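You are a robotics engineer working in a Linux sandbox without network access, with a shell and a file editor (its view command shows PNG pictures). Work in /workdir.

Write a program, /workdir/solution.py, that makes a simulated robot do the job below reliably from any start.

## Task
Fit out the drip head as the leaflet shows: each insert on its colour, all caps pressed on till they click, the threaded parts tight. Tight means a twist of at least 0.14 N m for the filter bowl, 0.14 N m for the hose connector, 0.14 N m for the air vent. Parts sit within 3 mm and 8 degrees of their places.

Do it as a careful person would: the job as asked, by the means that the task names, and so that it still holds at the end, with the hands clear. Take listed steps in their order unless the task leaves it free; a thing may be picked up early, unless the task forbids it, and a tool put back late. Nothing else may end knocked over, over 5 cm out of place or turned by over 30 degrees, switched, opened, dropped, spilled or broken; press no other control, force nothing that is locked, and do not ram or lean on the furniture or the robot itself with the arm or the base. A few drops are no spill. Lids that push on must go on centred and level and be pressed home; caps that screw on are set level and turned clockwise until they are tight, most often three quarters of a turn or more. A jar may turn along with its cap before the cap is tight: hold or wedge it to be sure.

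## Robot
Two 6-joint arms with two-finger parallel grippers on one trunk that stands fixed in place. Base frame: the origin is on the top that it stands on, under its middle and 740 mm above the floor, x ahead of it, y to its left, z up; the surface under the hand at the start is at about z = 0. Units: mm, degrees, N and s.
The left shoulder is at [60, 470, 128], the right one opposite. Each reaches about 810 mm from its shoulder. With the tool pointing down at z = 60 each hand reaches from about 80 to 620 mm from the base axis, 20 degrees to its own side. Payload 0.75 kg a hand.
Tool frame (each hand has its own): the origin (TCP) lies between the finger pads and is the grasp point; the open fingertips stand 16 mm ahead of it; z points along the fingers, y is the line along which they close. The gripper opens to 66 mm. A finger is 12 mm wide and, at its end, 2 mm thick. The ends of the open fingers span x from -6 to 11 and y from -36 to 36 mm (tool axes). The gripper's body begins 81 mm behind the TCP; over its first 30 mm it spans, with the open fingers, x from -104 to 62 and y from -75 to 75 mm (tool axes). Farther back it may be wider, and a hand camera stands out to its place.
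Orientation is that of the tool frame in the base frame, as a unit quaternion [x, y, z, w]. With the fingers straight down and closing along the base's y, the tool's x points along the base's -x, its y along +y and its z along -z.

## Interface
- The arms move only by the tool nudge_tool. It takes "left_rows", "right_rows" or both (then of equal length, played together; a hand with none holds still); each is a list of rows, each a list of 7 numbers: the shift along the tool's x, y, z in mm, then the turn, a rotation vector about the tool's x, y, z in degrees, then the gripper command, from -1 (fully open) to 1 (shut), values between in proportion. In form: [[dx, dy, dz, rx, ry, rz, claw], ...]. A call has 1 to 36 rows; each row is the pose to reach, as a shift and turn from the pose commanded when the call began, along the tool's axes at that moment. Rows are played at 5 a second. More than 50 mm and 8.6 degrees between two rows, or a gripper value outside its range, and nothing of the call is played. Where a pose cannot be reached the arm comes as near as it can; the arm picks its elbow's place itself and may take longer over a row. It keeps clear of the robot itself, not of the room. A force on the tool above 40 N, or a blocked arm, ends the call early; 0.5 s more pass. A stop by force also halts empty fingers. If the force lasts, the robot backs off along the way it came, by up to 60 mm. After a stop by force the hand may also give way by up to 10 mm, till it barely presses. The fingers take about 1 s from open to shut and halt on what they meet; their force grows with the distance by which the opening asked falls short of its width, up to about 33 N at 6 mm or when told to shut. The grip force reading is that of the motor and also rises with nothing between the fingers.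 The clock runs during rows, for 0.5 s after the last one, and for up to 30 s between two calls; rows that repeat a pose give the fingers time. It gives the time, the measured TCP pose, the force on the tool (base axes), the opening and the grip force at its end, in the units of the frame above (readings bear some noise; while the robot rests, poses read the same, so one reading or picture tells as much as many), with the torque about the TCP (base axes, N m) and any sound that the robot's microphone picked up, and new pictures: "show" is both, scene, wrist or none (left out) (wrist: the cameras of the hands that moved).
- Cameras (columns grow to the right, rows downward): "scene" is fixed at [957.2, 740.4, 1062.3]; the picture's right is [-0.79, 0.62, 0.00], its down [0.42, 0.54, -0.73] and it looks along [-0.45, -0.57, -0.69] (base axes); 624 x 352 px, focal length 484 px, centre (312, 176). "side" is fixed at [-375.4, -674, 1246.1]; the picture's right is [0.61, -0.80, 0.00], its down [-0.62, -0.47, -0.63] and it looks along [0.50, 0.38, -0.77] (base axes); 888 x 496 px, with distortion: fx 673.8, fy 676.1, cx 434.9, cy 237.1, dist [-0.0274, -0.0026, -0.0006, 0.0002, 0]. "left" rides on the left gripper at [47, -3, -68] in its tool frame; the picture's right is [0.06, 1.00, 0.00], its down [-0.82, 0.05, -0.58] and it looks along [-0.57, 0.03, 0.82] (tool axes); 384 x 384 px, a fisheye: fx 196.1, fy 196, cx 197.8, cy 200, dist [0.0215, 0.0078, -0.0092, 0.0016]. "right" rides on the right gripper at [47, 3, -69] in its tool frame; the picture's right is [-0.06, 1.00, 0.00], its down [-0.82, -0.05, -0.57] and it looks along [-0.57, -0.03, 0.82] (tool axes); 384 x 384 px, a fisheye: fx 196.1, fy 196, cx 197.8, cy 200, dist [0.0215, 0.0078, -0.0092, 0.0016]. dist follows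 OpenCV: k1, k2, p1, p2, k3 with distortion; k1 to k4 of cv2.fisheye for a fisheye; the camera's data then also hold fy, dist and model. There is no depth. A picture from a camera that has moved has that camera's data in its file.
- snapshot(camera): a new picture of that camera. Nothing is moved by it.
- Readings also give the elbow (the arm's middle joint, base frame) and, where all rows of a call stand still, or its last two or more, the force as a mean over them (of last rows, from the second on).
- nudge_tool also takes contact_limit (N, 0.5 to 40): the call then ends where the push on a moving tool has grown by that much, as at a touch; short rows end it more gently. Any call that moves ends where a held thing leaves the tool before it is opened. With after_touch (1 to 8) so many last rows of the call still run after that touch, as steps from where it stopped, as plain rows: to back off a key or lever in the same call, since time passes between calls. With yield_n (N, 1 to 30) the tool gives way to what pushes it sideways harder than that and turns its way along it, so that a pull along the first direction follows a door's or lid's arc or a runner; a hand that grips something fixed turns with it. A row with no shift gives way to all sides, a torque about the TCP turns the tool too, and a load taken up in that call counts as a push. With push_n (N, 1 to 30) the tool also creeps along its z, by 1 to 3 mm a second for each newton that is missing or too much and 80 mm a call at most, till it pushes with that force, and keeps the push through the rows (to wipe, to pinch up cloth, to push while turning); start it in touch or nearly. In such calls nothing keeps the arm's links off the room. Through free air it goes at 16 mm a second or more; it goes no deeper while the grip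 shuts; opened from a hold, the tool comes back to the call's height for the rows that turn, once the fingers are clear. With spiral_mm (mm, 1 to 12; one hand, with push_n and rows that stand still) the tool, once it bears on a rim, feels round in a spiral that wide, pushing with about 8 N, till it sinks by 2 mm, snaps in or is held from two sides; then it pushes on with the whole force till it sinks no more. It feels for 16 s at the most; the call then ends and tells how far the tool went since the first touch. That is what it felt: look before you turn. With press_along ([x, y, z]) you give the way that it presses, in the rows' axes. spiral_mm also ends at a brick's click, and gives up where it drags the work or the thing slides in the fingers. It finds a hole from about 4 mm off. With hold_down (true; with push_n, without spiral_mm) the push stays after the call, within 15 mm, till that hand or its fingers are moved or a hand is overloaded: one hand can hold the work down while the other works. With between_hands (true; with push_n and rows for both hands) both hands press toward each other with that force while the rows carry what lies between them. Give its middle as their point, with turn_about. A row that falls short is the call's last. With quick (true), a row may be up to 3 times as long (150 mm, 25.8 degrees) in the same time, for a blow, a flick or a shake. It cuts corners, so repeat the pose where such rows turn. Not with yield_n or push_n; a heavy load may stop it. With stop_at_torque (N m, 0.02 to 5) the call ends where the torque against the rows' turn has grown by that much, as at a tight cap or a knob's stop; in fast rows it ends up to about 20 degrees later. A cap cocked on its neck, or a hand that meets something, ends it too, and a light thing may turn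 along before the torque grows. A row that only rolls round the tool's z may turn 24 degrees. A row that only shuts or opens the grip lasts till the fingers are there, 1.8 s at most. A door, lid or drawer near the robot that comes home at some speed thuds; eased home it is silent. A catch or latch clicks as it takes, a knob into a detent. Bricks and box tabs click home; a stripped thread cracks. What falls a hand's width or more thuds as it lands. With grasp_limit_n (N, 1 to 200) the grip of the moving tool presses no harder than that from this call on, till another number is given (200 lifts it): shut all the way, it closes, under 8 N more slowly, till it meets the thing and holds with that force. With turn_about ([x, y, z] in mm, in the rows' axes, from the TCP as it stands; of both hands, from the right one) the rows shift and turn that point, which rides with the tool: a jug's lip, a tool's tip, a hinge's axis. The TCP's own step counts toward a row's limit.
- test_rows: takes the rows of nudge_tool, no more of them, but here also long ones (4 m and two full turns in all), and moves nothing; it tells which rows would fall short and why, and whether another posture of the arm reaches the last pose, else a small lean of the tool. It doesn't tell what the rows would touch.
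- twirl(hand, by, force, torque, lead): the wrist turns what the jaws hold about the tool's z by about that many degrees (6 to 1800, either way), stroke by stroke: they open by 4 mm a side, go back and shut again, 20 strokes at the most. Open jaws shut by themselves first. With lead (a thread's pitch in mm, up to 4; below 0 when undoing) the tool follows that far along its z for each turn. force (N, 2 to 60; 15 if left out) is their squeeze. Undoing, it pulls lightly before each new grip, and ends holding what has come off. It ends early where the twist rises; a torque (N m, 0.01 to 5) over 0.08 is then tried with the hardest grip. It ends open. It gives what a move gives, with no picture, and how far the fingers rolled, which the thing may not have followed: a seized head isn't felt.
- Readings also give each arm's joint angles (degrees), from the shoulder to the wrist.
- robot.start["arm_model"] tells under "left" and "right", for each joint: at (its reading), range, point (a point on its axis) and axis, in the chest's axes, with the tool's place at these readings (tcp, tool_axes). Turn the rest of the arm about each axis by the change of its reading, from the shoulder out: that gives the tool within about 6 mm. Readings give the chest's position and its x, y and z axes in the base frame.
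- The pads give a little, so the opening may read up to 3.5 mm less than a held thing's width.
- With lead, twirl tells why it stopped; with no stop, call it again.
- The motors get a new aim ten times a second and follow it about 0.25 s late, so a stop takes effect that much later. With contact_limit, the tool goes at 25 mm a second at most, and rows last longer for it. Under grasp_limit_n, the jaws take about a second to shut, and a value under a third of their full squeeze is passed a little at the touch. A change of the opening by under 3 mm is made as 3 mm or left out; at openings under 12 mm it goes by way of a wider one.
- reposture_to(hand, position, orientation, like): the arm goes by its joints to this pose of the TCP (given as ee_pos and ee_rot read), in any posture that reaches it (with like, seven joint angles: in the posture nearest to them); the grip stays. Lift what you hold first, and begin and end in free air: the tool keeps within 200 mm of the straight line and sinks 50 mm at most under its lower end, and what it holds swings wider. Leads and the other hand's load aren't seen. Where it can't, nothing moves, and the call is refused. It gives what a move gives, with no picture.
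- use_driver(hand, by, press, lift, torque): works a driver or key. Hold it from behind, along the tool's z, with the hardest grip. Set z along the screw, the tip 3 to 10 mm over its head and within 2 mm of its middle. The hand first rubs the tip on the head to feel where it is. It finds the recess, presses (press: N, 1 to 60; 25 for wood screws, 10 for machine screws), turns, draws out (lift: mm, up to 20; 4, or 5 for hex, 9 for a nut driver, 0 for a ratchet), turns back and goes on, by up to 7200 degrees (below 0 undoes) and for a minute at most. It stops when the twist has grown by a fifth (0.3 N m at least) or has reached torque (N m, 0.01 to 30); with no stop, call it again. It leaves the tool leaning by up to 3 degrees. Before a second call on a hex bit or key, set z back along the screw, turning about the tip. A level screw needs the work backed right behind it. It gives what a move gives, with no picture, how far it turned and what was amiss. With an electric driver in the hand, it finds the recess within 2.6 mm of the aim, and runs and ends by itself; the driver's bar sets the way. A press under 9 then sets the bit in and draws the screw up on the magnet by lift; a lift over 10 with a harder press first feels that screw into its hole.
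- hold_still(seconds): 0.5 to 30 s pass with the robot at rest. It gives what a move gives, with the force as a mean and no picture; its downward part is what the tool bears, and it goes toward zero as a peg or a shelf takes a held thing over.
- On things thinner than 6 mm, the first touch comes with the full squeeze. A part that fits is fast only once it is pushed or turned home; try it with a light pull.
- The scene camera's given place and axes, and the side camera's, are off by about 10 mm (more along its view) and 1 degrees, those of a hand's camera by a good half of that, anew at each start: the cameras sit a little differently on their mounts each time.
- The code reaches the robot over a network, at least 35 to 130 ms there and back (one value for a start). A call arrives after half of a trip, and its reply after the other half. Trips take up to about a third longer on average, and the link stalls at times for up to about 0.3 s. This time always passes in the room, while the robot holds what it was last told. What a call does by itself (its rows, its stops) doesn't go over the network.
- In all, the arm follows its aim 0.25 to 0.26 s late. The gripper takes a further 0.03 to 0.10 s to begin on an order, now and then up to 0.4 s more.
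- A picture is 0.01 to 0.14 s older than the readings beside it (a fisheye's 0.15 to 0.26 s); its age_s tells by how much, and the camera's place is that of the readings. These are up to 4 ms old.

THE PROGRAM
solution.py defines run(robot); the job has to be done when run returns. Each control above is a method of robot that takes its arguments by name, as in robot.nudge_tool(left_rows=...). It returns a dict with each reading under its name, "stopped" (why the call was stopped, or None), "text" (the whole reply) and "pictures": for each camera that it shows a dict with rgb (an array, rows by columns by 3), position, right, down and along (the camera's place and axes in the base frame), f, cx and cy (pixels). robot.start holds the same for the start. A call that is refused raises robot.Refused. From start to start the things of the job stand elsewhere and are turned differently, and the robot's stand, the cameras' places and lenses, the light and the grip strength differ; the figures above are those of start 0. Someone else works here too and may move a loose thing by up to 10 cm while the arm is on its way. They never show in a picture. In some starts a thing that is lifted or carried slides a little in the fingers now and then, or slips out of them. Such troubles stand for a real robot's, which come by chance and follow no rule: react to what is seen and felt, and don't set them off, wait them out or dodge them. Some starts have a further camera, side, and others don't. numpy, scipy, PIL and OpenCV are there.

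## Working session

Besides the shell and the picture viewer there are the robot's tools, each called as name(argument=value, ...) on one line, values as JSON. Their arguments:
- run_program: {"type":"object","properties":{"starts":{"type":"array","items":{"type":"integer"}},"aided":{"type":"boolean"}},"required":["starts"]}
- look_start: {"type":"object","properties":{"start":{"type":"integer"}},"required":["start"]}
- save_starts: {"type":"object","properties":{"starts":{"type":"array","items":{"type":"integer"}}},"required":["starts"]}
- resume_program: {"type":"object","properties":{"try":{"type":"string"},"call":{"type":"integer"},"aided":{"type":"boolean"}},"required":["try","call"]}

Start 0 reads:
clock: 0.0
left_ee_pos: [290.3, 12.9, 238.2]
left_ee_rot: [0.001, 1.0, 0.005, -0.003]
left_force: [-0.5, 1.5, -1.8]
left_moment: [0.01, -0.01, 0.02]
left_gripper_width: 66.0
left_grasp_force: 0.1
left_joint angles: [63.3, 40.0, 0.0, 26.8, 0.0, 113.9, 63.1]
left_elbow: [167.0, 257.0, 320.0]
right_ee_pos: [415.0, -321.8, 239.0]
right_ee_rot: [0.001, 1.0, -0.003, -0.005]
right_force: [0.7, -0.1, -0.3]
right_moment: [0.01, 0.03, -0.02]
right_gripper_width: 66.0
right_grasp_force: 0.1
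right_joint angles: [22.7, 5.5, 0.0, 81.1, -0.1, 94.2, 22.7]
right_elbow: [141.1, -436.3, 421.0]
chest position: [-0.1, -0.0, 128.0]
chest axes: [[1.0, 0.0, 0.0], [0.0, 1.0, 0.0], [0.0, 0.0, 1.0]]
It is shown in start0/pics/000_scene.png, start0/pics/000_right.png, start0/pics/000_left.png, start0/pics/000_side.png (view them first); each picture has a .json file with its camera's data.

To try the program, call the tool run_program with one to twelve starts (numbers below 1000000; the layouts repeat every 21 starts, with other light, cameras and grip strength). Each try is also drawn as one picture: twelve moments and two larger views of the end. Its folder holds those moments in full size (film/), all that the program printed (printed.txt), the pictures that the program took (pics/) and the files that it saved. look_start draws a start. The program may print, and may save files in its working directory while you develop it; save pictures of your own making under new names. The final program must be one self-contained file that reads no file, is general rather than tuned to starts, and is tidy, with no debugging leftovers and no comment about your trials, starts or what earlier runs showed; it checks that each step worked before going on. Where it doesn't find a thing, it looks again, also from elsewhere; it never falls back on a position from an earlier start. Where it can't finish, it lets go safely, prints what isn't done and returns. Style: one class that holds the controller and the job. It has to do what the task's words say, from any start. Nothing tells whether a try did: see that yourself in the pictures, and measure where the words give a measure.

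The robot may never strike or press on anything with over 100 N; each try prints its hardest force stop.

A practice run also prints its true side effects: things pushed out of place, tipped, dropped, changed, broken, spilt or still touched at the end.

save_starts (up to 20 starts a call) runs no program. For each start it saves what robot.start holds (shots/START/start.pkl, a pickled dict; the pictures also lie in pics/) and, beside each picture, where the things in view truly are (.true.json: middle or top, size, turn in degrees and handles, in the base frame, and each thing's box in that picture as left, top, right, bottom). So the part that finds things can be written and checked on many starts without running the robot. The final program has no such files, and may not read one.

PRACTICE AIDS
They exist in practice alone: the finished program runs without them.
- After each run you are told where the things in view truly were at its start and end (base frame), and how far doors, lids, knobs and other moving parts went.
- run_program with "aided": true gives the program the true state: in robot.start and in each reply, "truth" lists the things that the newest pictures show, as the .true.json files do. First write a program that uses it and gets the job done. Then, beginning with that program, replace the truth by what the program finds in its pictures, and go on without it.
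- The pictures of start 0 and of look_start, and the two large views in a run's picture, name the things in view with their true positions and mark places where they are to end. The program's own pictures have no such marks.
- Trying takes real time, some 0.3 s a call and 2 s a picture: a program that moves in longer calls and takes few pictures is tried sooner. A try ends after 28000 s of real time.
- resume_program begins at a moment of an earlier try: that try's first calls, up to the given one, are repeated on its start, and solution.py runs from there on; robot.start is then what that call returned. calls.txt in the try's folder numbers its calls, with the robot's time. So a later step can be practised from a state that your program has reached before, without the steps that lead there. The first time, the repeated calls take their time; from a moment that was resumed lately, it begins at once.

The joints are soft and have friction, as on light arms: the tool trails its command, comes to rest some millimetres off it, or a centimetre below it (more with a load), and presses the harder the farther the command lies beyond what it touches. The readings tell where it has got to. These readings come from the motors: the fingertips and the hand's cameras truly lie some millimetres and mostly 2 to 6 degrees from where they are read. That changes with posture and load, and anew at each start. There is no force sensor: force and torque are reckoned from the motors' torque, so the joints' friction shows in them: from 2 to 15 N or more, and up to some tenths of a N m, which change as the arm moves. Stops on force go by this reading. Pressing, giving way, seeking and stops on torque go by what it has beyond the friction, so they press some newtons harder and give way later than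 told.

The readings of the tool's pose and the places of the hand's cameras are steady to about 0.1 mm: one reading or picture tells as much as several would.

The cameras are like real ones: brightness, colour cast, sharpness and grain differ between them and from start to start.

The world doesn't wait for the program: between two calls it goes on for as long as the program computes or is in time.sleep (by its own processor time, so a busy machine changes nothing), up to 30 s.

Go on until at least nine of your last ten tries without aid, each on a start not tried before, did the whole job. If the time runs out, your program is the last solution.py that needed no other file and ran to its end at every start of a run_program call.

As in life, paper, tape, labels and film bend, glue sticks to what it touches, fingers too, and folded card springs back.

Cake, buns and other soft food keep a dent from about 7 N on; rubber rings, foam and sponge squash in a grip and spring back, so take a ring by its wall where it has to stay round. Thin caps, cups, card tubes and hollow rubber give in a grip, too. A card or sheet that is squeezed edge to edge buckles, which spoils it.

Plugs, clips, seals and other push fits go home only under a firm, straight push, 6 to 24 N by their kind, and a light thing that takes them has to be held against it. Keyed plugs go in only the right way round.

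```bash
cd /workdir; ls -laR . | head -60; cat start0/pics/*.json; nproc; free -g; python3 -c "import numpy, scipy, cv2, PIL; print(numpy.__version__, scipy.__version__, cv2.__version__, PIL.__version__)"
```

```text
.:
total 16
drwxr-xr-x  4 agent agent 4096 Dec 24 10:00 .
drwxr-xr-x 22 root  root  4096 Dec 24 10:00 ..
drwxr-xr-x  2 agent agent 4096 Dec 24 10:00 pics
drwxr-xr-x  3 agent agent 4096 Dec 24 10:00 start0

./pics:
total 8
drwxr-xr-x 2 agent agent 4096 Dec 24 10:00 .
drwxr-xr-x 4 agent agent 4096 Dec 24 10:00 ..

./start0:
total 12
drwxr-xr-x 3 agent agent 4096 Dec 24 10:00 .
drwxr-xr-x 4 agent agent 4096 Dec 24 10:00 ..
drwxr-xr-x 2 agent agent 4096 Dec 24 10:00 pics

./start0/pics:
total 1540
drwxr-xr-x 2 agent agent   4096 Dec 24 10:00 .
drwxr-xr-x 3 agent agent   4096 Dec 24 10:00 ..
-rw-r--r-- 1 agent agent    267 Jan  1  1970 000_left.json
-rw-r--r-- 1 agent agent 200316 Jan  1  1970 000_left.png
-rw-r--r-- 1 agent agent    273 Jan  1  1970 000_right.json
-rw-r--r-- 1 agent agent 209506 Jan  1  1970 000_right.png
-rw-r--r-- 1 agent agent    194 Jan  1  1970 000_scene.json
-rw-r--r-- 1 agent agent 384354 Jan  1  1970 000_scene.png
-rw-r--r-- 1 agent agent    278 Jan  1  1970 000_side.json
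-rw-r--r-- 1 agent agent 749683 Jan  1  1970 000_side.png
{"position": [242.7, 9.3, 308.2], "right": [-0.0581, 0.9982, 0.01], "down": [0.8197, 0.0419, 0.5712], "along": [0.5697, 0.0415, -0.8207], "f": 196.1, "cx": 197.8, "cy": 200.0, "fy": 196.0, "dist": [0.0215, 0.0078, -0.0092, 0.0016], "model": "fisheye", "age_s": 0.184}{"position": [368.8, -317.6, 307.8], "right": [0.0609, 0.9981, -0.0071], "down": [0.8231, -0.0461, 0.5661], "along": [0.5646, -0.0402, -0.8244], "f": 196.1, "cx": 197.8, "cy": 200.0, "fy": 196.0, "dist": [0.0215, 0.0078, -0.0092, 0.0016], "model": "fisheye", "age_s": 0.21}{"position": [957.2, 740.4, 1062.3], "right": [-0.788, 0.6156, 0.0], "down": [0.4217, 0.5398, -0.7285], "along": [-0.4485, -0.5741, -0.685], "f": 483.6, "cx": 312.0, "cy": 176.0, "age_s": 0.024}{"position": [-375.4, -674.0, 1246.1], "right": [0.6059, -0.7956, 0.0], "down": [-0.6155, -0.4687, -0.6336], "along": [0.5041, 0.3839, -0.7736], "f": 673.8, "cx": 434.9, "cy": 237.1, "fy": 676.1, "dist": [-0.0274, -0.0026, -0.0006, 0.0002, 0], "model": "radial", "age_s": 0.018}2
               total        used        free      shared  buff/cache   available
Mem:               3           0           3           0           0           3
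Swap:              0           0           0
2.3.5 1.16.1 4.12.0 12.3.0
```

View /workdir/start0/pics/000_scene.png

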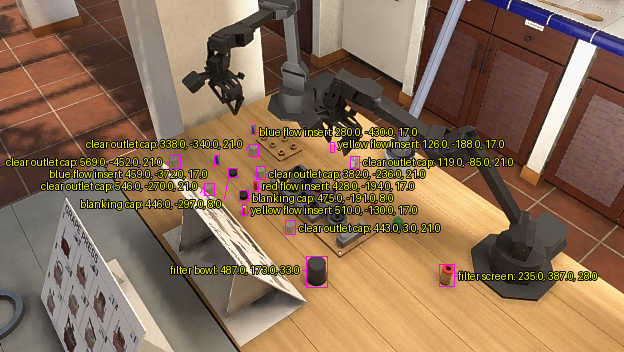

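View /workdir/start0/pics/000_right.png

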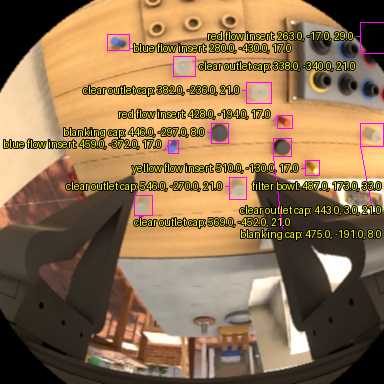

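View /workdir/start0/pics/000_left.png

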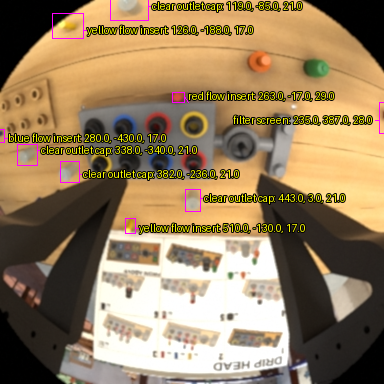

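View /workdir/start0/pics/000_side.png

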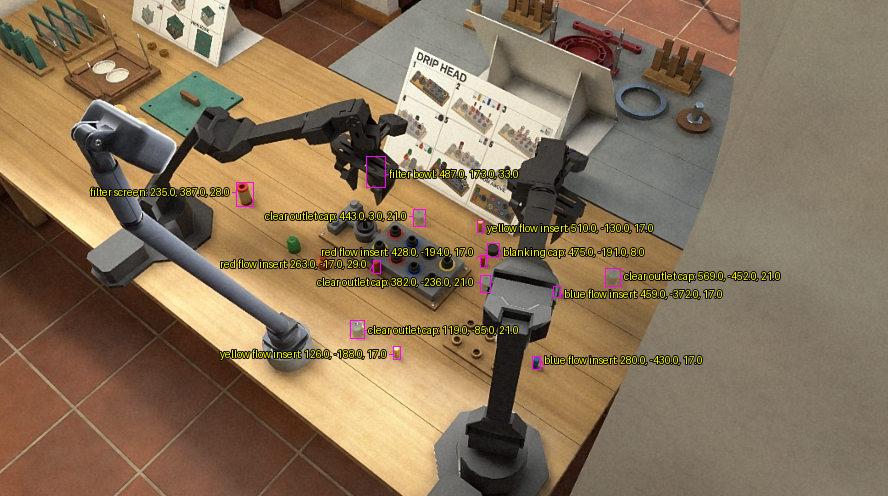

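save_starts(starts=[0,1,2,3,4,5,6,7,8,9,10,11,12,13,14,15,16,17,18,19])

```text
shots/0: start.pkl, pics/000_scene.true.json, pics/000_right.true.json, pics/000_left.true.json, pics/000_side.true.json
shots/1: start.pkl, pics/000_scene.true.json, pics/000_right.true.json, pics/000_left.true.json, pics/000_side.true.json
shots/2: start.pkl, pics/000_scene.true.json, pics/000_right.true.json, pics/000_left.true.json, pics/000_side.true.json
shots/3: start.pkl, pics/000_scene.true.json, pics/000_right.true.json, pics/000_left.true.json, pics/000_side.true.json
shots/4: start.pkl, pics/000_scene.true.json, pics/000_right.true.json, pics/000_left.true.json, pics/000_side.true.json
shots/5: start.pkl, pics/000_scene.true.json, pics/000_right.true.json, pics/000_left.true.json, pics/000_side.true.json
shots/6: start.pkl, pics/000_scene.true.json, pics/000_right.true.json, pics/000_left.true.json, pics/000_side.true.json
shots/7: start.pkl, pics/000_scene.true.json, pics/000_right.true.json, pics/000_left.true.json, pics/000_side.true.json
shots/8: start.pkl, pics/000_scene.true.json, pics/000_right.true.json, pics/000_left.true.json, pics/000_side.true.json
shots/9: start.pkl, pics/000_scene.true.json, pics/000_right.true.json, pics/000_left.true.json, pics/000_side.true.json
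shots/10: start.pkl, pics/000_scene.true.json, pics/000_right.true.json, pics/000_left.true.json, pics/000_side.true.json
shots/11: start.pkl, pics/000_scene.true.json, pics/000_right.true.json, pics/000_left.true.json, pics/000_side.true.json
shots/12: start.pkl, pics/000_scene.true.json, pics/000_right.true.json, pics/000_left.true.json, pics/000_side.true.json
shots/13: start.pkl, pics/000_scene.true.json, pics/000_right.true.json, pics/000_left.true.json, pics/000_side.true.json
shots/14: start.pkl, pics/000_scene.true.json, pics/000_right.true.json, pics/000_left.true.json, pics/000_side.true.json
shots/15: start.pkl, pics/000_scene.true.json, pics/000_right.true.json, pics/000_left.true.json, pics/000_side.true.json
shots/16: start.pkl, pics/000_scene.true.json, pics/000_right.true.json, pics/000_left.true.json, pics/000_side.true.json
shots/17: start.pkl, pics/000_scene.true.json, pics/000_right.true.json, pics/000_left.true.json, pics/000_side.true.json
shots/18: start.pkl, pics/000_scene.true.json, pics/000_right.true.json, pics/000_left.true.json, pics/000_side.true.json
shots/19: start.pkl, pics/000_scene.true.json, pics/000_right.true.json, pics/000_left.true.json, pics/000_side.true.json
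```

```bash
cd /workdir; ls -R . | head -60
```

```text
.:
pics
shots
start0

./pics:

./shots:
0
1
10
11
12
13
14
15
16
17
18
19
2
3
4
5
6
7
8
9

./shots/0:
pics
start.pkl

./shots/0/pics:
000_left.json
000_left.png
000_left.true.json
000_right.json
000_right.png
000_right.true.json
000_scene.json
000_scene.png
000_scene.true.json
000_side.json
000_side.png
000_side.true.json

./shots/1:
pics
start.pkl

./shots/1/pics:
000_left.json
000_left.png
000_left.true.json
000_right.json
000_right.png
000_right.true.json
000_scene.json
000_scene.png
```

```bash
cd /workdir; for c in scene left right side; do echo == $c; python3 -c "
import json
d=json.load(open('shots/0/pics/000_$c.true.json'))
print(type(d))
if isinstance(d,dict):
    for k,v in d.items():
        if isinstance(v,list):
            print(k)
            for x in v: print('  ',x)
        else: print(k,v)
else:
    for x in d: print(x)
"; done; python3 -c "
import pickle
d=pickle.load(open('shots/0/start.pkl','rb'))
for k,v in d.items():
    if k=='pictures':
        for c,p in v.items(): print(c,{a:(b if a!='rgb' else b.shape) for a,b in p.items()})
    else: print(k,v)
"
```

```text
== scene
<class 'dict'>
time_s 0.0
things
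   {'name': 'red flow insert', 'centre': [263.0, -17.0, 29.0], 'size': [12.0, 12.0, 34.0], 'yaw': 163.0, 'tilt': 0, 'foot_top_z': [12.0, 46.0]}
   {'name': 'blue flow insert', 'centre': [280.0, -430.0, 17.0], 'size': [12.0, 12.0, 34.0], 'yaw': 118.0, 'tilt': 0, 'foot_top_z': [0.0, 34.0], 'box': [251, 125, 255, 134]}
   {'name': 'yellow flow insert', 'centre': [126.0, -188.0, 17.0], 'size': [12.0, 12.0, 34.0], 'yaw': -77.0, 'tilt': 0, 'foot_top_z': [0.0, 34.0], 'box': [330, 142, 334, 152]}
   {'name': 'yellow flow insert', 'centre': [510.0, -130.0, 17.0], 'size': [12.0, 12.0, 34.0], 'yaw': -77.0, 'tilt': 0, 'foot_top_z': [0.0, 34.0], 'box': [242, 205, 247, 215]}
   {'name': 'red flow insert', 'centre': [428.0, -194.0, 17.0], 'size': [12.0, 12.0, 34.0], 'yaw': 125.0, 'tilt': 0, 'foot_top_z': [0.0, 34.0], 'box': [253, 181, 258, 191]}
   {'name': 'blue flow insert', 'centre': [459.0, -372.0, 17.0], 'size': [12.0, 12.0, 34.0], 'yaw': -34.0, 'tilt': 0, 'foot_top_z': [0.0, 34.0], 'box': [214, 155, 219, 165]}
   {'name': 'filter screen', 'centre': [235.0, 387.0, 28.0], 'size': [29.0, 29.0, 55.0], 'yaw': 16.0, 'tilt': 0, 'foot_top_z': [0.0, 55.0], 'box': [439, 264, 454, 286]}
   {'name': 'clear outlet cap', 'centre': [338.0, -340.0, 21.0], 'size': [27.0, 27.0, 42.0], 'yaw': 124.0, 'tilt': 0, 'foot_top_z': [0.0, 42.0], 'box': [249, 144, 258, 156]}
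   {'name': 'clear outlet cap', 'centre': [119.0, -85.0, 21.0], 'size': [27.0, 27.0, 42.0], 'yaw': 93.0, 'tilt': 0, 'foot_top_z': [0.0, 42.0], 'box': [350, 156, 359, 168]}
   {'name': 'blanking cap', 'centre': [446.0, -297.0, 8.0], 'size': [27.0, 27.0, 16.0], 'yaw': 53.0, 'tilt': 0, 'foot_top_z': [0.0, 16.0], 'box': [228, 168, 237, 177]}
   {'name': 'clear outlet cap', 'centre': [546.0, -270.0, 21.0], 'size': [27.0, 27.0, 42.0], 'yaw': -8.0, 'tilt': 0, 'foot_top_z': [0.0, 42.0], 'box': [204, 183, 214, 195]}
   {'name': 'clear outlet cap', 'centre': [443.0, 3.0, 21.0], 'size': [27.0, 27.0, 42.0], 'yaw': 8.0, 'tilt': 0, 'foot_top_z': [0.0, 42.0], 'box': [285, 220, 295, 234]}
   {'name': 'clear outlet cap', 'centre': [569.0, -452.0, 21.0], 'size': [27.0, 27.0, 42.0], 'yaw': 18.0, 'tilt': 0, 'foot_top_z': [0.0, 42.0], 'box': [169, 155, 180, 168]}
   {'name': 'clear outlet cap', 'centre': [382.0, -236.0, 21.0], 'size': [27.0, 27.0, 42.0], 'yaw': 175.0, 'tilt': 0, 'foot_top_z': [0.0, 42.0], 'box': [256, 166, 265, 179]}
   {'name': 'blanking cap', 'centre': [475.0, -191.0, 8.0], 'size': [27.0, 27.0, 16.0], 'yaw': 80.0, 'tilt': 0, 'foot_top_z': [0.0, 16.0], 'box': [239, 190, 248, 200]}
   {'name': 'filter bowl', 'centre': [487.0, 173.0, 33.0], 'size': [54.0, 54.0, 66.0], 'yaw': -133.0, 'tilt': 0, 'foot_top_z': [0.0, 66.0], 'box': [306, 256, 327, 287]}
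== left
<class 'dict'>
time_s 0.0
things
   {'name': 'red flow insert', 'centre': [263.0, -17.0, 29.0], 'size': [12.0, 12.0, 34.0], 'yaw': 163.0, 'tilt': 0, 'foot_top_z': [12.0, 46.0], 'box': [172, 92, 184, 102]}
   {'name': 'blue flow insert', 'centre': [280.0, -430.0, 17.0], 'size': [12.0, 12.0, 34.0], 'yaw': 118.0, 'tilt': 0, 'foot_top_z': [0.0, 34.0], 'box': [-11, 129, 4, 142]}
   {'name': 'yellow flow insert', 'centre': [126.0, -188.0, 17.0], 'size': [12.0, 12.0, 34.0], 'yaw': -77.0, 'tilt': 0, 'foot_top_z': [0.0, 34.0], 'box': [52, 13, 83, 38]}
   {'name': 'yellow flow insert', 'centre': [510.0, -130.0, 17.0], 'size': [12.0, 12.0, 34.0], 'yaw': -77.0, 'tilt': 0, 'foot_top_z': [0.0, 34.0], 'box': [125, 218, 135, 233]}
   {'name': 'red flow insert', 'centre': [428.0, -194.0, 17.0], 'size': [12.0, 12.0, 34.0], 'yaw': 125.0, 'tilt': 0, 'foot_top_z': [0.0, 34.0]}
   {'name': 'blue flow insert', 'centre': [459.0, -372.0, 17.0], 'size': [12.0, 12.0, 34.0], 'yaw': -34.0, 'tilt': 0, 'foot_top_z': [0.0, 34.0]}
   {'name': 'filter screen', 'centre': [235.0, 387.0, 28.0], 'size': [29.0, 29.0, 55.0], 'yaw': 16.0, 'tilt': 0, 'foot_top_z': [0.0, 55.0], 'box': [379, 102, 413, 133]}
   {'name': 'clear outlet cap', 'centre': [338.0, -340.0, 21.0], 'size': [27.0, 27.0, 42.0], 'yaw': 124.0, 'tilt': 0, 'foot_top_z': [0.0, 42.0], 'box': [17, 144, 37, 165]}
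   {'name': 'clear outlet cap', 'centre': [119.0, -85.0, 21.0], 'size': [27.0, 27.0, 42.0], 'yaw': 93.0, 'tilt': 0, 'foot_top_z': [0.0, 42.0], 'box': [110, -10, 148, 20]}
   {'name': 'blanking cap', 'centre': [446.0, -297.0, 8.0], 'size': [27.0, 27.0, 16.0], 'yaw': 53.0, 'tilt': 0, 'foot_top_z': [0.0, 16.0]}
   {'name': 'clear outlet cap', 'centre': [546.0, -270.0, 21.0], 'size': [27.0, 27.0, 42.0], 'yaw': -8.0, 'tilt': 0, 'foot_top_z': [0.0, 42.0]}
   {'name': 'clear outlet cap', 'centre': [443.0, 3.0, 21.0], 'size': [27.0, 27.0, 42.0], 'yaw': 8.0, 'tilt': 0, 'foot_top_z': [0.0, 42.0], 'box': [185, 189, 200, 211]}
   {'name': 'clear outlet cap', 'centre': [569.0, -452.0, 21.0], 'size': [27.0, 27.0, 42.0], 'yaw': 18.0, 'tilt': 0, 'foot_top_z': [0.0, 42.0]}
   {'name': 'clear outlet cap', 'centre': [382.0, -236.0, 21.0], 'size': [27.0, 27.0, 42.0], 'yaw': 175.0, 'tilt': 0, 'foot_top_z': [0.0, 42.0], 'box': [60, 161, 79, 182]}
   {'name': 'blanking cap', 'centre': [475.0, -191.0, 8.0], 'size': [27.0, 27.0, 16.0], 'yaw': 80.0, 'tilt': 0, 'foot_top_z': [0.0, 16.0]}
   {'name': 'filter bowl', 'centre': [487.0, 173.0, 33.0], 'size': [54.0, 54.0, 66.0], 'yaw': -133.0, 'tilt': 0, 'foot_top_z': [0.0, 66.0]}
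== right
<class 'dict'>
time_s 0.0
things
   {'name': 'red flow insert', 'centre': [263.0, -17.0, 29.0], 'size': [12.0, 12.0, 34.0], 'yaw': 163.0, 'tilt': 0, 'foot_top_z': [12.0, 46.0], 'box': [360, 22, 392, 53]}
   {'name': 'blue flow insert', 'centre': [280.0, -430.0, 17.0], 'size': [12.0, 12.0, 34.0], 'yaw': 118.0, 'tilt': 0, 'foot_top_z': [0.0, 34.0], 'box': [107, 34, 129, 50]}
   {'name': 'yellow flow insert', 'centre': [126.0, -188.0, 17.0], 'size': [12.0, 12.0, 34.0], 'yaw': -77.0, 'tilt': 0, 'foot_top_z': [0.0, 34.0]}
   {'name': 'yellow flow insert', 'centre': [510.0, -130.0, 17.0], 'size': [12.0, 12.0, 34.0], 'yaw': -77.0, 'tilt': 0, 'foot_top_z': [0.0, 34.0], 'box': [305, 160, 319, 175]}
   {'name': 'red flow insert', 'centre': [428.0, -194.0, 17.0], 'size': [12.0, 12.0, 34.0], 'yaw': 125.0, 'tilt': 0, 'foot_top_z': [0.0, 34.0], 'box': [277, 115, 292, 128]}
   {'name': 'blue flow insert', 'centre': [459.0, -372.0, 17.0], 'size': [12.0, 12.0, 34.0], 'yaw': -34.0, 'tilt': 0, 'foot_top_z': [0.0, 34.0], 'box': [168, 140, 178, 153]}
   {'name': 'filter screen', 'centre': [235.0, 387.0, 28.0], 'size': [29.0, 29.0, 55.0], 'yaw': 16.0, 'tilt': 0, 'foot_top_z': [0.0, 55.0]}
   {'name': 'clear outlet cap', 'centre': [338.0, -340.0, 21.0], 'size': [27.0, 27.0, 42.0], 'yaw': 124.0, 'tilt': 0, 'foot_top_z': [0.0, 42.0], 'box': [173, 56, 195, 76]}
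   {'name': 'clear outlet cap', 'centre': [119.0, -85.0, 21.0], 'size': [27.0, 27.0, 42.0], 'yaw': 93.0, 'tilt': 0, 'foot_top_z': [0.0, 42.0]}
   {'name': 'blanking cap', 'centre': [446.0, -297.0, 8.0], 'size': [27.0, 27.0, 16.0], 'yaw': 53.0, 'tilt': 0, 'foot_top_z': [0.0, 16.0], 'box': [211, 123, 228, 143]}
   {'name': 'clear outlet cap', 'centre': [546.0, -270.0, 21.0], 'size': [27.0, 27.0, 42.0], 'yaw': -8.0, 'tilt': 0, 'foot_top_z': [0.0, 42.0], 'box': [229, 177, 246, 199]}
   {'name': 'clear outlet cap', 'centre': [443.0, 3.0, 21.0], 'size': [27.0, 27.0, 42.0], 'yaw': 8.0, 'tilt': 0, 'foot_top_z': [0.0, 42.0], 'box': [360, 123, 383, 146]}
   {'name': 'clear outlet cap', 'centre': [569.0, -452.0, 21.0], 'size': [27.0, 27.0, 42.0], 'yaw': 18.0, 'tilt': 0, 'foot_top_z': [0.0, 42.0], 'box': [134, 195, 152, 215]}
   {'name': 'clear outlet cap', 'centre': [382.0, -236.0, 21.0], 'size': [27.0, 27.0, 42.0], 'yaw': 175.0, 'tilt': 0, 'foot_top_z': [0.0, 42.0], 'box': [246, 82, 271, 103]}
   {'name': 'blanking cap', 'centre': [475.0, -191.0, 8.0], 'size': [27.0, 27.0, 16.0], 'yaw': 80.0, 'tilt': 0, 'foot_top_z': [0.0, 16.0], 'box': [273, 138, 291, 156]}
   {'name': 'filter bowl', 'centre': [487.0, 173.0, 33.0], 'size': [54.0, 54.0, 66.0], 'yaw': -133.0, 'tilt': 0, 'foot_top_z': [0.0, 66.0], 'box': [397, 141, 425, 177]}
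== side
<class 'dict'>
time_s 0.0
things
   {'name': 'red flow insert', 'centre': [263.0, -17.0, 29.0], 'size': [12.0, 12.0, 34.0], 'yaw': 163.0, 'tilt': 0, 'foot_top_z': [12.0, 46.0], 'box': [373, 260, 380, 273]}
   {'name': 'blue flow insert', 'centre': [280.0, -430.0, 17.0], 'size': [12.0, 12.0, 34.0], 'yaw': 118.0, 'tilt': 0, 'foot_top_z': [0.0, 34.0], 'box': [532, 356, 540, 369]}
   {'name': 'yellow flow insert', 'centre': [126.0, -188.0, 17.0], 'size': [12.0, 12.0, 34.0], 'yaw': -77.0, 'tilt': 0, 'foot_top_z': [0.0, 34.0], 'box': [393, 346, 400, 359]}
   {'name': 'yellow flow insert', 'centre': [510.0, -130.0, 17.0], 'size': [12.0, 12.0, 34.0], 'yaw': -77.0, 'tilt': 0, 'foot_top_z': [0.0, 34.0], 'box': [477, 220, 483, 232]}
   {'name': 'red flow insert', 'centre': [428.0, -194.0, 17.0], 'size': [12.0, 12.0, 34.0], 'yaw': 125.0, 'tilt': 0, 'foot_top_z': [0.0, 34.0], 'box': [480, 255, 486, 267]}
   {'name': 'blue flow insert', 'centre': [459.0, -372.0, 17.0], 'size': [12.0, 12.0, 34.0], 'yaw': -34.0, 'tilt': 0, 'foot_top_z': [0.0, 34.0], 'box': [553, 286, 560, 297]}
   {'name': 'filter screen', 'centre': [235.0, 387.0, 28.0], 'size': [29.0, 29.0, 55.0], 'yaw': 16.0, 'tilt': 0, 'foot_top_z': [0.0, 55.0], 'box': [236, 182, 253, 206]}
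   {'name': 'clear outlet cap', 'centre': [338.0, -340.0, 21.0], 'size': [27.0, 27.0, 42.0], 'yaw': 124.0, 'tilt': 0, 'foot_top_z': [0.0, 42.0]}
   {'name': 'clear outlet cap', 'centre': [119.0, -85.0, 21.0], 'size': [27.0, 27.0, 42.0], 'yaw': 93.0, 'tilt': 0, 'foot_top_z': [0.0, 42.0], 'box': [350, 320, 364, 338]}
   {'name': 'blanking cap', 'centre': [446.0, -297.0, 8.0], 'size': [27.0, 27.0, 16.0], 'yaw': 53.0, 'tilt': 0, 'foot_top_z': [0.0, 16.0]}
   {'name': 'clear outlet cap', 'centre': [546.0, -270.0, 21.0], 'size': [27.0, 27.0, 42.0], 'yaw': -8.0, 'tilt': 0, 'foot_top_z': [0.0, 42.0]}
   {'name': 'clear outlet cap', 'centre': [443.0, 3.0, 21.0], 'size': [27.0, 27.0, 42.0], 'yaw': 8.0, 'tilt': 0, 'foot_top_z': [0.0, 42.0], 'box': [413, 209, 425, 226]}
   {'name': 'clear outlet cap', 'centre': [569.0, -452.0, 21.0], 'size': [27.0, 27.0, 42.0], 'yaw': 18.0, 'tilt': 0, 'foot_top_z': [0.0, 42.0], 'box': [605, 268, 620, 286]}
   {'name': 'clear outlet cap', 'centre': [382.0, -236.0, 21.0], 'size': [27.0, 27.0, 42.0], 'yaw': 175.0, 'tilt': 0, 'foot_top_z': [0.0, 42.0], 'box': [480, 275, 490, 292]}
   {'name': 'blanking cap', 'centre': [475.0, -191.0, 8.0], 'size': [27.0, 27.0, 16.0], 'yaw': 80.0, 'tilt': 0, 'foot_top_z': [0.0, 16.0], 'box': [487, 243, 499, 257]}
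   {'name': 'filter bowl', 'centre': [487.0, 173.0, 33.0], 'size': [54.0, 54.0, 66.0], 'yaw': -133.0, 'tilt': 0, 'foot_top_z': [0.0, 66.0], 'box': [366, 156, 385, 187]}
stopped None
text clock: 0.0
left_ee_pos: [290.3, 12.9, 238.2]
left_ee_rot: [0.001, 1.0, 0.005, -0.003]
left_force: [-0.5, 1.5, -1.8]
left_moment: [0.01, -0.01, 0.02]
left_gripper_width: 66.0
left_grasp_force: 0.1
left_joint angles: [63.3, 40.0, 0.0, 26.8, 0.0, 113.9, 63.1]
left_elbow: [167.0, 257.0, 320.0]
right_ee_pos: [415.0, -321.8, 239.0]
right_ee_rot: [0.001, 1.0, -0.003, -0.005]
right_force: [0.7, -0.1, -0.3]
right_moment: [0.01, 0.03, -0.02]
right_gripper_width: 66.0
right_grasp_force: 0.1
right_joint angles: [22.7, 5.5, 0.0, 81.1, -0.1, 94.2, 22.7]
right_elbow: [141.1, -436.3, 421.0]
chest position: [-0.1, -0.0, 128.0]
chest axes: [[1.0, 0.0, 0.0], [0.0, 1.0, 0.0], [0.0, 0.0, 1.0]]
clock 0.0
left_ee_pos [290.3, 12.9, 238.2]
left_ee_rot [0.001, 1.0, 0.005, -0.003]
left_force [-0.5, 1.5, -1.8]
left_moment [0.01, -0.01, 0.02]
left_gripper_width 66.0
left_grasp_force 0.1
left_joint angles [63.3, 40.0, 0.0, 26.8, 0.0, 113.9, 63.1]
left_elbow [167.0, 257.0, 320.0]
right_ee_pos [415.0, -321.8, 239.0]
right_ee_rot [0.001, 1.0, -0.003, -0.005]
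right_force [0.7, -0.1, -0.3]
right_moment [0.01, 0.03, -0.02]
right_gripper_width 66.0
right_grasp_force 0.1
right_joint angles [22.7, 5.5, 0.0, 81.1, -0.1, 94.2, 22.7]
right_elbow [141.1, -436.3, 421.0]
chest position [-0.1, -0.0, 128.0]
chest axes [[1.0, 0.0, 0.0], [0.0, 1.0, 0.0], [0.0, 0.0, 1.0]]
scene {'position': array([ 957.2,  740.4, 1062.3]), 'right': array([-0.788 ,  0.6156,  0.    ]), 'down': array([ 0.4217,  0.5398, -0.7285]), 'along': array([-0.4485, -0.5741, -0.685 ]), 'f': 483.6, 'cx': 312.0, 'cy': 176.0, 'age_s': 0.024, 'rgb': (352, 624, 3)}
right {'position': array([ 368.8, -317.6,  307.8]), 'right': array([ 0.0609,  0.9981, -0.0071]), 'down': array([ 0.8231, -0.0461,  0.5661]), 'along': array([ 0.5646, -0.0402, -0.8244]), 'f': 196.1, 'cx': 197.8, 'cy': 200.0, 'fy': 196.0, 'dist': array([ 0.0215,  0.0078, -0.0092,  0.0016]), 'model': 'fisheye', 'age_s': 0.21, 'rgb': (384, 384, 3)}
left {'position': array([242.7,   9.3, 308.2]), 'right': array([-0.0581,  0.9982,  0.01  ]), 'down': array([0.8197, 0.0419, 0.5712]), 'along': array([ 0.5697,  0.0415, -0.8207]), 'f': 196.1, 'cx': 197.8, 'cy': 200.0, 'fy': 196.0, 'dist': array([ 0.0215,  0.0078, -0.0092,  0.0016]), 'model': 'fisheye', 'age_s': 0.184, 'rgb': (384, 384, 3)}
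side {'position': array([-375.4, -674. , 1246.1]), 'right': array([ 0.6059, -0.7956,  0.    ]), 'down': array([-0.6155, -0.4687, -0.6336]), 'along': array([ 0.5041,  0.3839, -0.7736]), 'f': 673.8, 'cx': 434.9, 'cy': 237.1, 'fy': 676.1, 'dist': array([-0.0274, -0.0026, -0.0006,  0.0002,  0.    ]), 'model': 'radial', 'age_s': 0.018, 'rgb': (496, 888, 3)}
arm_model {'left': {'at': [63.27, 39.96, 0.0, 26.83, 0.01, 113.88, 63.15], 'range': [[-175.0, 175.0], [-104.0, 70.0], [0.0, 0.0], [2.0, 178.0], [-175.0, 175.0], [-105.0, 126.0], [-175.0, 175.0]], 'point': [[60.0, 470.0, -48.0], [60.0, 470.0, 0.0], [60.0, 470.0, 0.0], [167.2, 257.2, 191.8], [249.8, 93.0, 270.6], [291.2, 10.9, 310.0], [290.6, 12.0, 205.3]], 'axis': [[0.0, 0.0, -1.0], [0.8932, 0.4497, 0.0], [0.0, 0.0, 0.0], [0.8932, 0.4497, 0.0], [-0.4133, 0.8208, -0.3942], [0.8932, 0.4496, -0.0002], [0.0054, -0.0103, 0.9999]], 'slides': [False, False, False, False, False, False, False], 'tcp': [290.2, 12.9, 110.3], 'tool_axes': [[-1.0, 0.0014, 0.0046], [0.0015, 0.9999, 0.0103], [-0.0046, 0.0103, -0.9999]]}, 'right': {'at': [22.71, 5.47, 0.0, 81.1, -0.06, 94.16, 22.73], 'range': [[-175.0, 175.0], [-104.0, 70.0], [0.0, 0.0], [2.0, 178.0], [-175.0, 175.0], [-105.0, 126.0], [-175.0, 175.0]], 'point': [[60.0, -470.0, -48.0], [60.0, -470.0, 0.0], [60.0, -470.0, 0.0], [141.1, -436.1, 293.0], [325.2, -359.0, 305.0], [417.3, -320.5, 310.9], [416.1, -321.1, 206.2]], 'axis': [[0.0, 0.0, 1.0], [-0.3861, 0.9225, 0.0], [0.0, 0.0, 0.0], [-0.3861, 0.9225, 0.0], [0.9208, 0.3854, 0.0599], [-0.386, 0.9225, -0.0011], [-0.0114, -0.0059, -0.9999]], 'slides': [False, False, False, False, False, False, False], 'tcp': [415.1, -321.6, 111.2], 'tool_axes': [[-0.9999, 0.0012, 0.0106], [0.0012, 1.0, -0.0059], [-0.0106, -0.0059, -0.9999]]}}
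```

```bash
cd /workdir; mkdir -p tmp; cat > lib0.py <<'E'
import pickle, json, numpy as np, cv2
from PIL import Image
def load(s): return pickle.load(open(f'shots/{s}/start.pkl','rb'))
def truth(s,c='scene'): return json.load(open(f'shots/{s}/pics/000_{c}.true.json'))['things']
def up(im,k): return cv2.resize(im,None,fx=k,fy=k,interpolation=cv2.INTER_CUBIC)
def save(n,im): Image.fromarray(im).save(f'tmp/{n}.png')
E
python3 -c "
from lib0 import *
d=load(0)
print(d.keys())
P=d.get('pictures',d)
save('a',up(P['left']['rgb'],3))
save('b',up(P['side']['rgb'][30:400,220:640],3))
for s in range(20):
    d=load(s); P=d.get('pictures',d)
    print(s,[c for c in ['scene','side','left','right'] if c in P], d['left_ee_pos'],d['right_ee_pos'],d['chest position'],P['scene']['position'],P['scene']['f'],P['scene']['rgb'].shape,P['left']['f'],P['left']['rgb'].shape)
"
```

```text
dict_keys(['stopped', 'text', 'clock', 'left_ee_pos', 'left_ee_rot', 'left_force', 'left_moment', 'left_gripper_width', 'left_grasp_force', 'left_joint angles', 'left_elbow', 'right_ee_pos', 'right_ee_rot', 'right_force', 'right_moment', 'right_gripper_width', 'right_grasp_force', 'right_joint angles', 'right_elbow', 'chest position', 'chest axes', 'pictures', 'arm_model'])
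0 ['scene', 'side', 'left', 'right'] [290.3, 12.9, 238.2] [415.0, -321.8, 239.0] [-0.1, -0.0, 128.0] [ 957.2  740.4 1062.3] 483.6 (352, 624, 3) 196.1 (384, 384, 3)
1 ['scene', 'side', 'left', 'right'] [352.2, 43.6, 237.8] [376.3, -423.0, 274.6] [-0.1, 0.1, 128.0] [-297.7  910.9 1394.3] 483.6 (352, 624, 3) 196.1 (384, 384, 3)
2 ['scene', 'side', 'left', 'right'] [300.4, 470.2, 321.4] [311.6, -280.0, 324.8] [-0.1, -0.0, 128.0] [-196.5  572.3 1298.2] 483.6 (352, 624, 3) 196.1 (384, 384, 3)
3 ['scene', 'side', 'left', 'right'] [396.6, 469.5, 304.8] [341.9, -365.3, 310.4] [-0.0, 0.1, 127.9] [-143.3  559.1 1004.7] 400.5 (352, 624, 3) 196.1 (384, 384, 3)
4 ['scene', 'side', 'left', 'right'] [396.8, 469.9, 310.4] [322.8, -451.0, 315.2] [0.0, -0.0, 127.9] [-77.  634.2 952.5] 432.1 (352, 624, 3) 196.1 (384, 384, 3)
5 ['scene', 'side', 'left', 'right'] [396.0, 469.8, 204.9] [290.4, -360.0, 367.8] [0.1, 0.0, 128.0] [-157.2  643.9  931.8] 483.6 (352, 624, 3) 196.1 (384, 384, 3)
6 ['scene', 'side', 'left', 'right'] [333.9, 118.8, 238.8] [323.3, -144.0, 239.4] [0.0, -0.1, 127.9] [1025.3 -251.8  698.3] 451.1 (352, 624, 3) 196.1 (384, 384, 3)
7 ['scene', 'side', 'left', 'right'] [395.6, 469.7, 204.7] [239.7, -342.8, 349.8] [-0.1, 0.1, 128.0] [-123.2  476.  1079.2] 472.1 (352, 624, 3) 196.1 (384, 384, 3)
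8 ['scene', 'side', 'left', 'right'] [351.8, 46.7, 237.2] [274.5, -224.3, 309.8] [0.0, -0.0, 127.9] [1032.1 -281.5  721.8] 400.3 (352, 624, 3) 196.1 (384, 384, 3)
9 ['scene', 'side', 'left', 'right'] [395.6, 471.0, 204.4] [256.3, -331.1, 360.5] [-0.0, 0.1, 127.9] [-212.2  758.2 1262.9] 483.6 (352, 624, 3) 196.1 (384, 384, 3)
10 ['scene', 'side', 'left', 'right'] [289.0, 26.6, 238.1] [338.4, -317.9, 240.1] [0.1, 0.0, 127.8] [ -84.8 -576.9  945.9] 440.9 (352, 624, 3) 196.1 (384, 384, 3)
11 ['scene', 'side', 'left', 'right'] [300.2, 470.1, 320.0] [292.6, -299.5, 322.8] [0.1, -0.1, 128.0] [-51.5 481.1 970. ] 383.9 (352, 624, 3) 196.1 (384, 384, 3)
12 ['scene', 'side', 'left', 'right'] [287.6, 39.1, 266.5] [325.9, -262.2, 289.7] [0.0, -0.1, 127.8] [ 740.6 -622.6  666.1] 385.5 (352, 624, 3) 196.1 (384, 384, 3)
13 ['scene', 'side', 'left', 'right'] [300.4, 470.4, 322.8] [308.2, -283.3, 326.9] [-0.1, 0.3, 128.1] [-188.9  441.8  958.6] 421.7 (352, 624, 3) 196.1 (384, 384, 3)
14 ['scene', 'side', 'left', 'right'] [341.7, 92.2, 237.6] [372.1, -286.6, 239.8] [0.0, -0.0, 128.1] [1380.6  470.  1285.7] 483.6 (352, 624, 3) 196.1 (384, 384, 3)
15 ['scene', 'side', 'left', 'right'] [334.1, 120.4, 261.9] [307.8, -176.0, 238.9] [-0.0, 0.0, 128.0] [-125.1  573.4 1227. ] 483.6 (352, 624, 3) 196.1 (384, 384, 3)
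16 ['scene', 'side', 'left', 'right'] [395.5, 469.3, 204.1] [297.6, -367.4, 363.8] [0.0, 0.0, 127.9] [-153.6  608.9  883.2] 483.6 (352, 624, 3) 196.1 (384, 384, 3)
17 ['scene', 'side', 'left', 'right'] [299.9, 470.5, 313.9] [316.9, -367.9, 317.3] [-0.1, -0.1, 128.0] [911.2 374.6 772. ] 450.7 (352, 624, 3) 196.1 (384, 384, 3)
18 ['scene', 'side', 'left', 'right'] [289.7, 20.4, 238.0] [396.4, -470.7, 235.8] [0.1, -0.1, 127.9] [-294.2  829.   864.6] 483.6 (352, 624, 3) 196.1 (384, 384, 3)
19 ['scene', 'side', 'left', 'right'] [300.2, 470.7, 326.1] [358.9, -447.5, 331.4] [-0.2, 0.1, 127.9] [-208.1  655.2  816.5] 460.1 (352, 624, 3) 196.1 (384, 384, 3)
```

View /workdir/tmp/a.png

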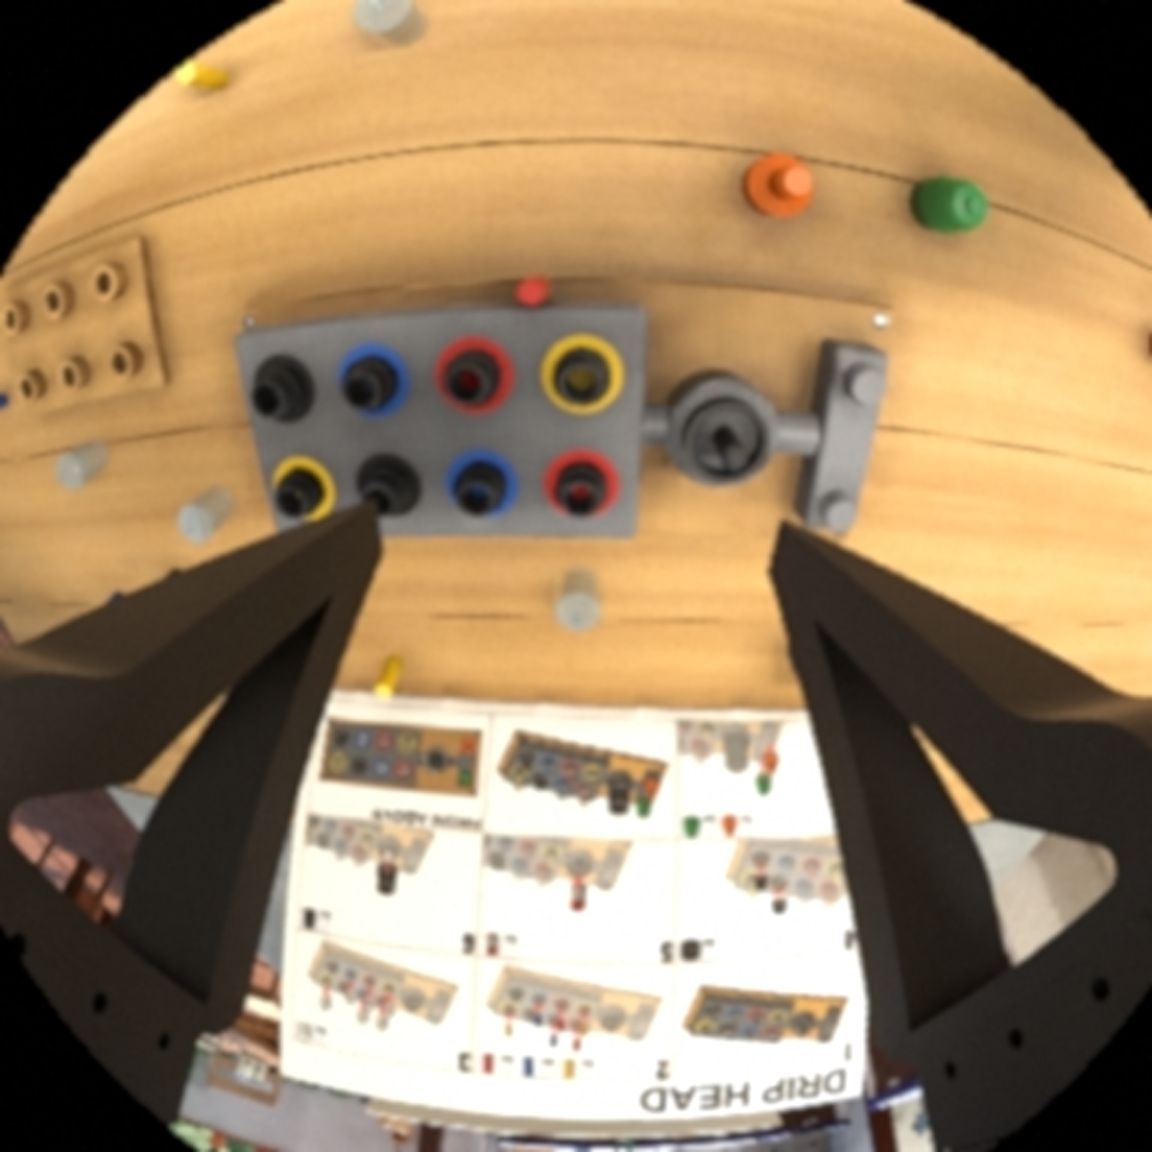

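View /workdir/tmp/b.png

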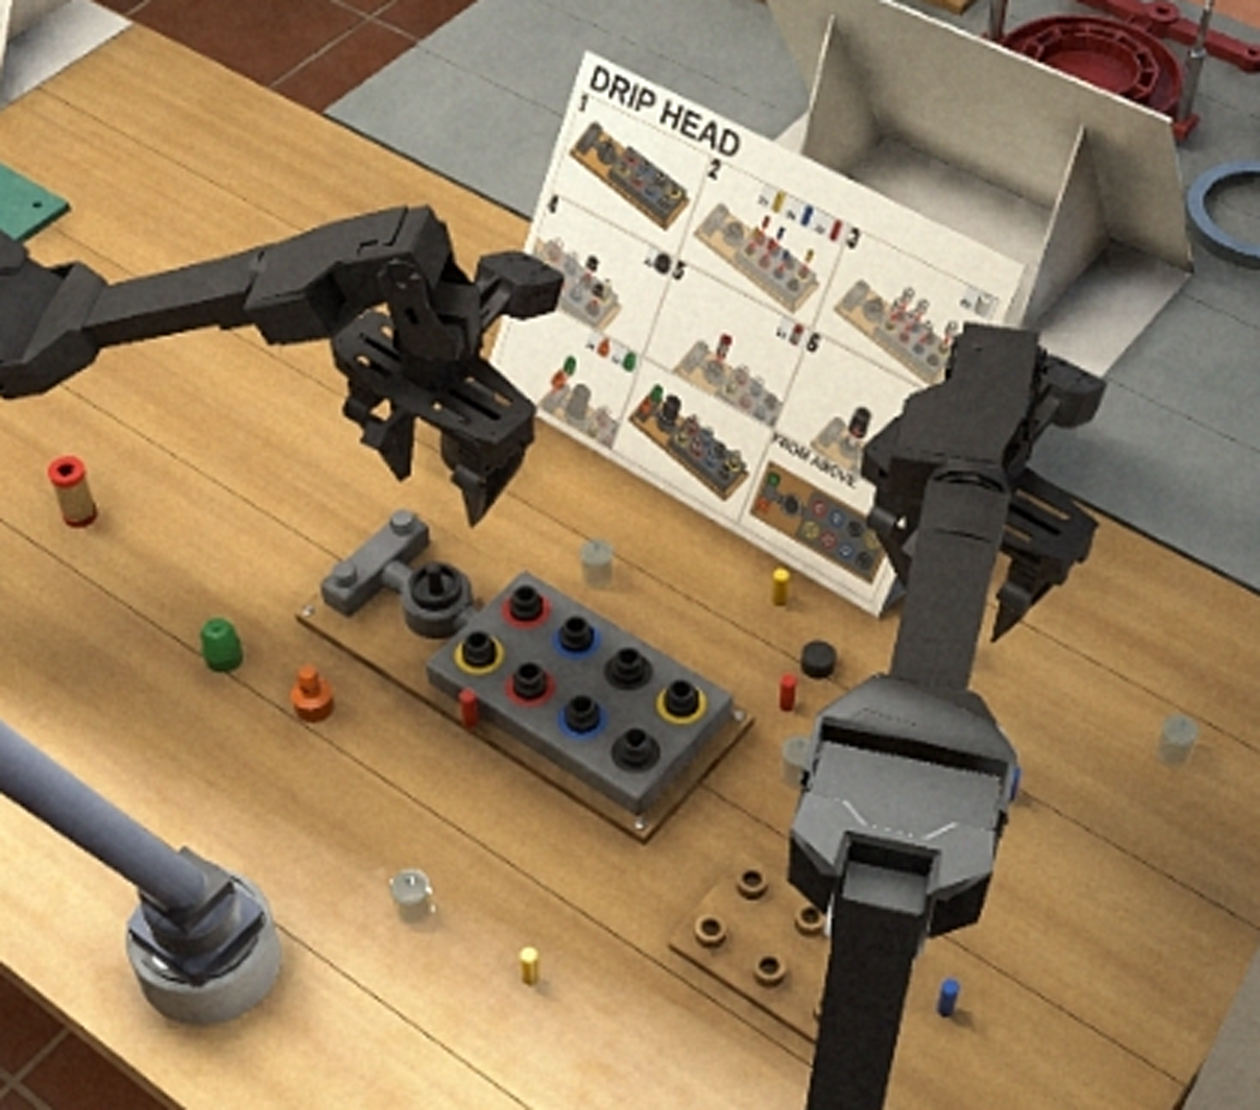

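```bash
cd /workdir; python3 -c "
from lib0 import *
for k in range(5):
    ims=[load(s)['pictures']['side']['rgb'] for s in range(4*k,4*k+4)]
    print([i.shape for i in ims])
    ims=[cv2.resize(i,(888,496)) for i in ims]
    save(f'side{k}',np.vstack([np.hstack(ims[:2]),np.hstack(ims[2:])]))
for s in range(20):
    T=truth(s)
    print(s,len(T))
    for t in T: print('    ',t['name'],t['centre'],t['size'],t['tilt'], {k:v for k,v in t.items() if k not in ('name','centre','size','tilt','yaw','box','foot_top_z')})
" > tmp/out.txt; head -5 tmp/out.txt; grep -v "^ " tmp/out.txt | tail -20 | tr '\n' ';'; grep "^ " tmp/out.txt | sed 's/\[[^]]*\]//' | sort | uniq -c
```

```text
[(496, 888, 3), (496, 888, 3), (496, 888, 3), (496, 888, 3)]
[(496, 888, 3), (496, 888, 3), (496, 888, 3), (496, 888, 3)]
[(496, 888, 3), (496, 888, 3), (496, 888, 3), (496, 888, 3)]
[(496, 888, 3), (496, 888, 3), (496, 888, 3), (496, 888, 3)]
[(496, 888, 3), (496, 888, 3), (496, 888, 3), (496, 888, 3)]
0 16;1 16;2 16;3 16;4 16;5 16;6 16;7 16;8 16;9 16;10 16;11 16;12 16;13 16;14 16;15 16;16 16;17 16;18 16;19 16;     40      blanking cap  [27.0, 27.0, 16.0] 0 {}
     38      blue flow insert  [12.0, 12.0, 34.0] 0 {}
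      2      blue flow insert  [12.0, 12.0, 34.0] 90 {}
    120      clear outlet cap  [27.0, 27.0, 42.0] 0 {}
     20      filter bowl  [54.0, 54.0, 66.0] 0 {}
     20      filter screen  [29.0, 29.0, 55.0] 0 {}
     39      red flow insert  [12.0, 12.0, 34.0] 0 {}
      1      red flow insert  [12.0, 12.0, 34.0] 90 {}
     38      yellow flow insert  [12.0, 12.0, 34.0] 0 {}
      2      yellow flow insert  [12.0, 12.0, 34.0] 90 {}
```

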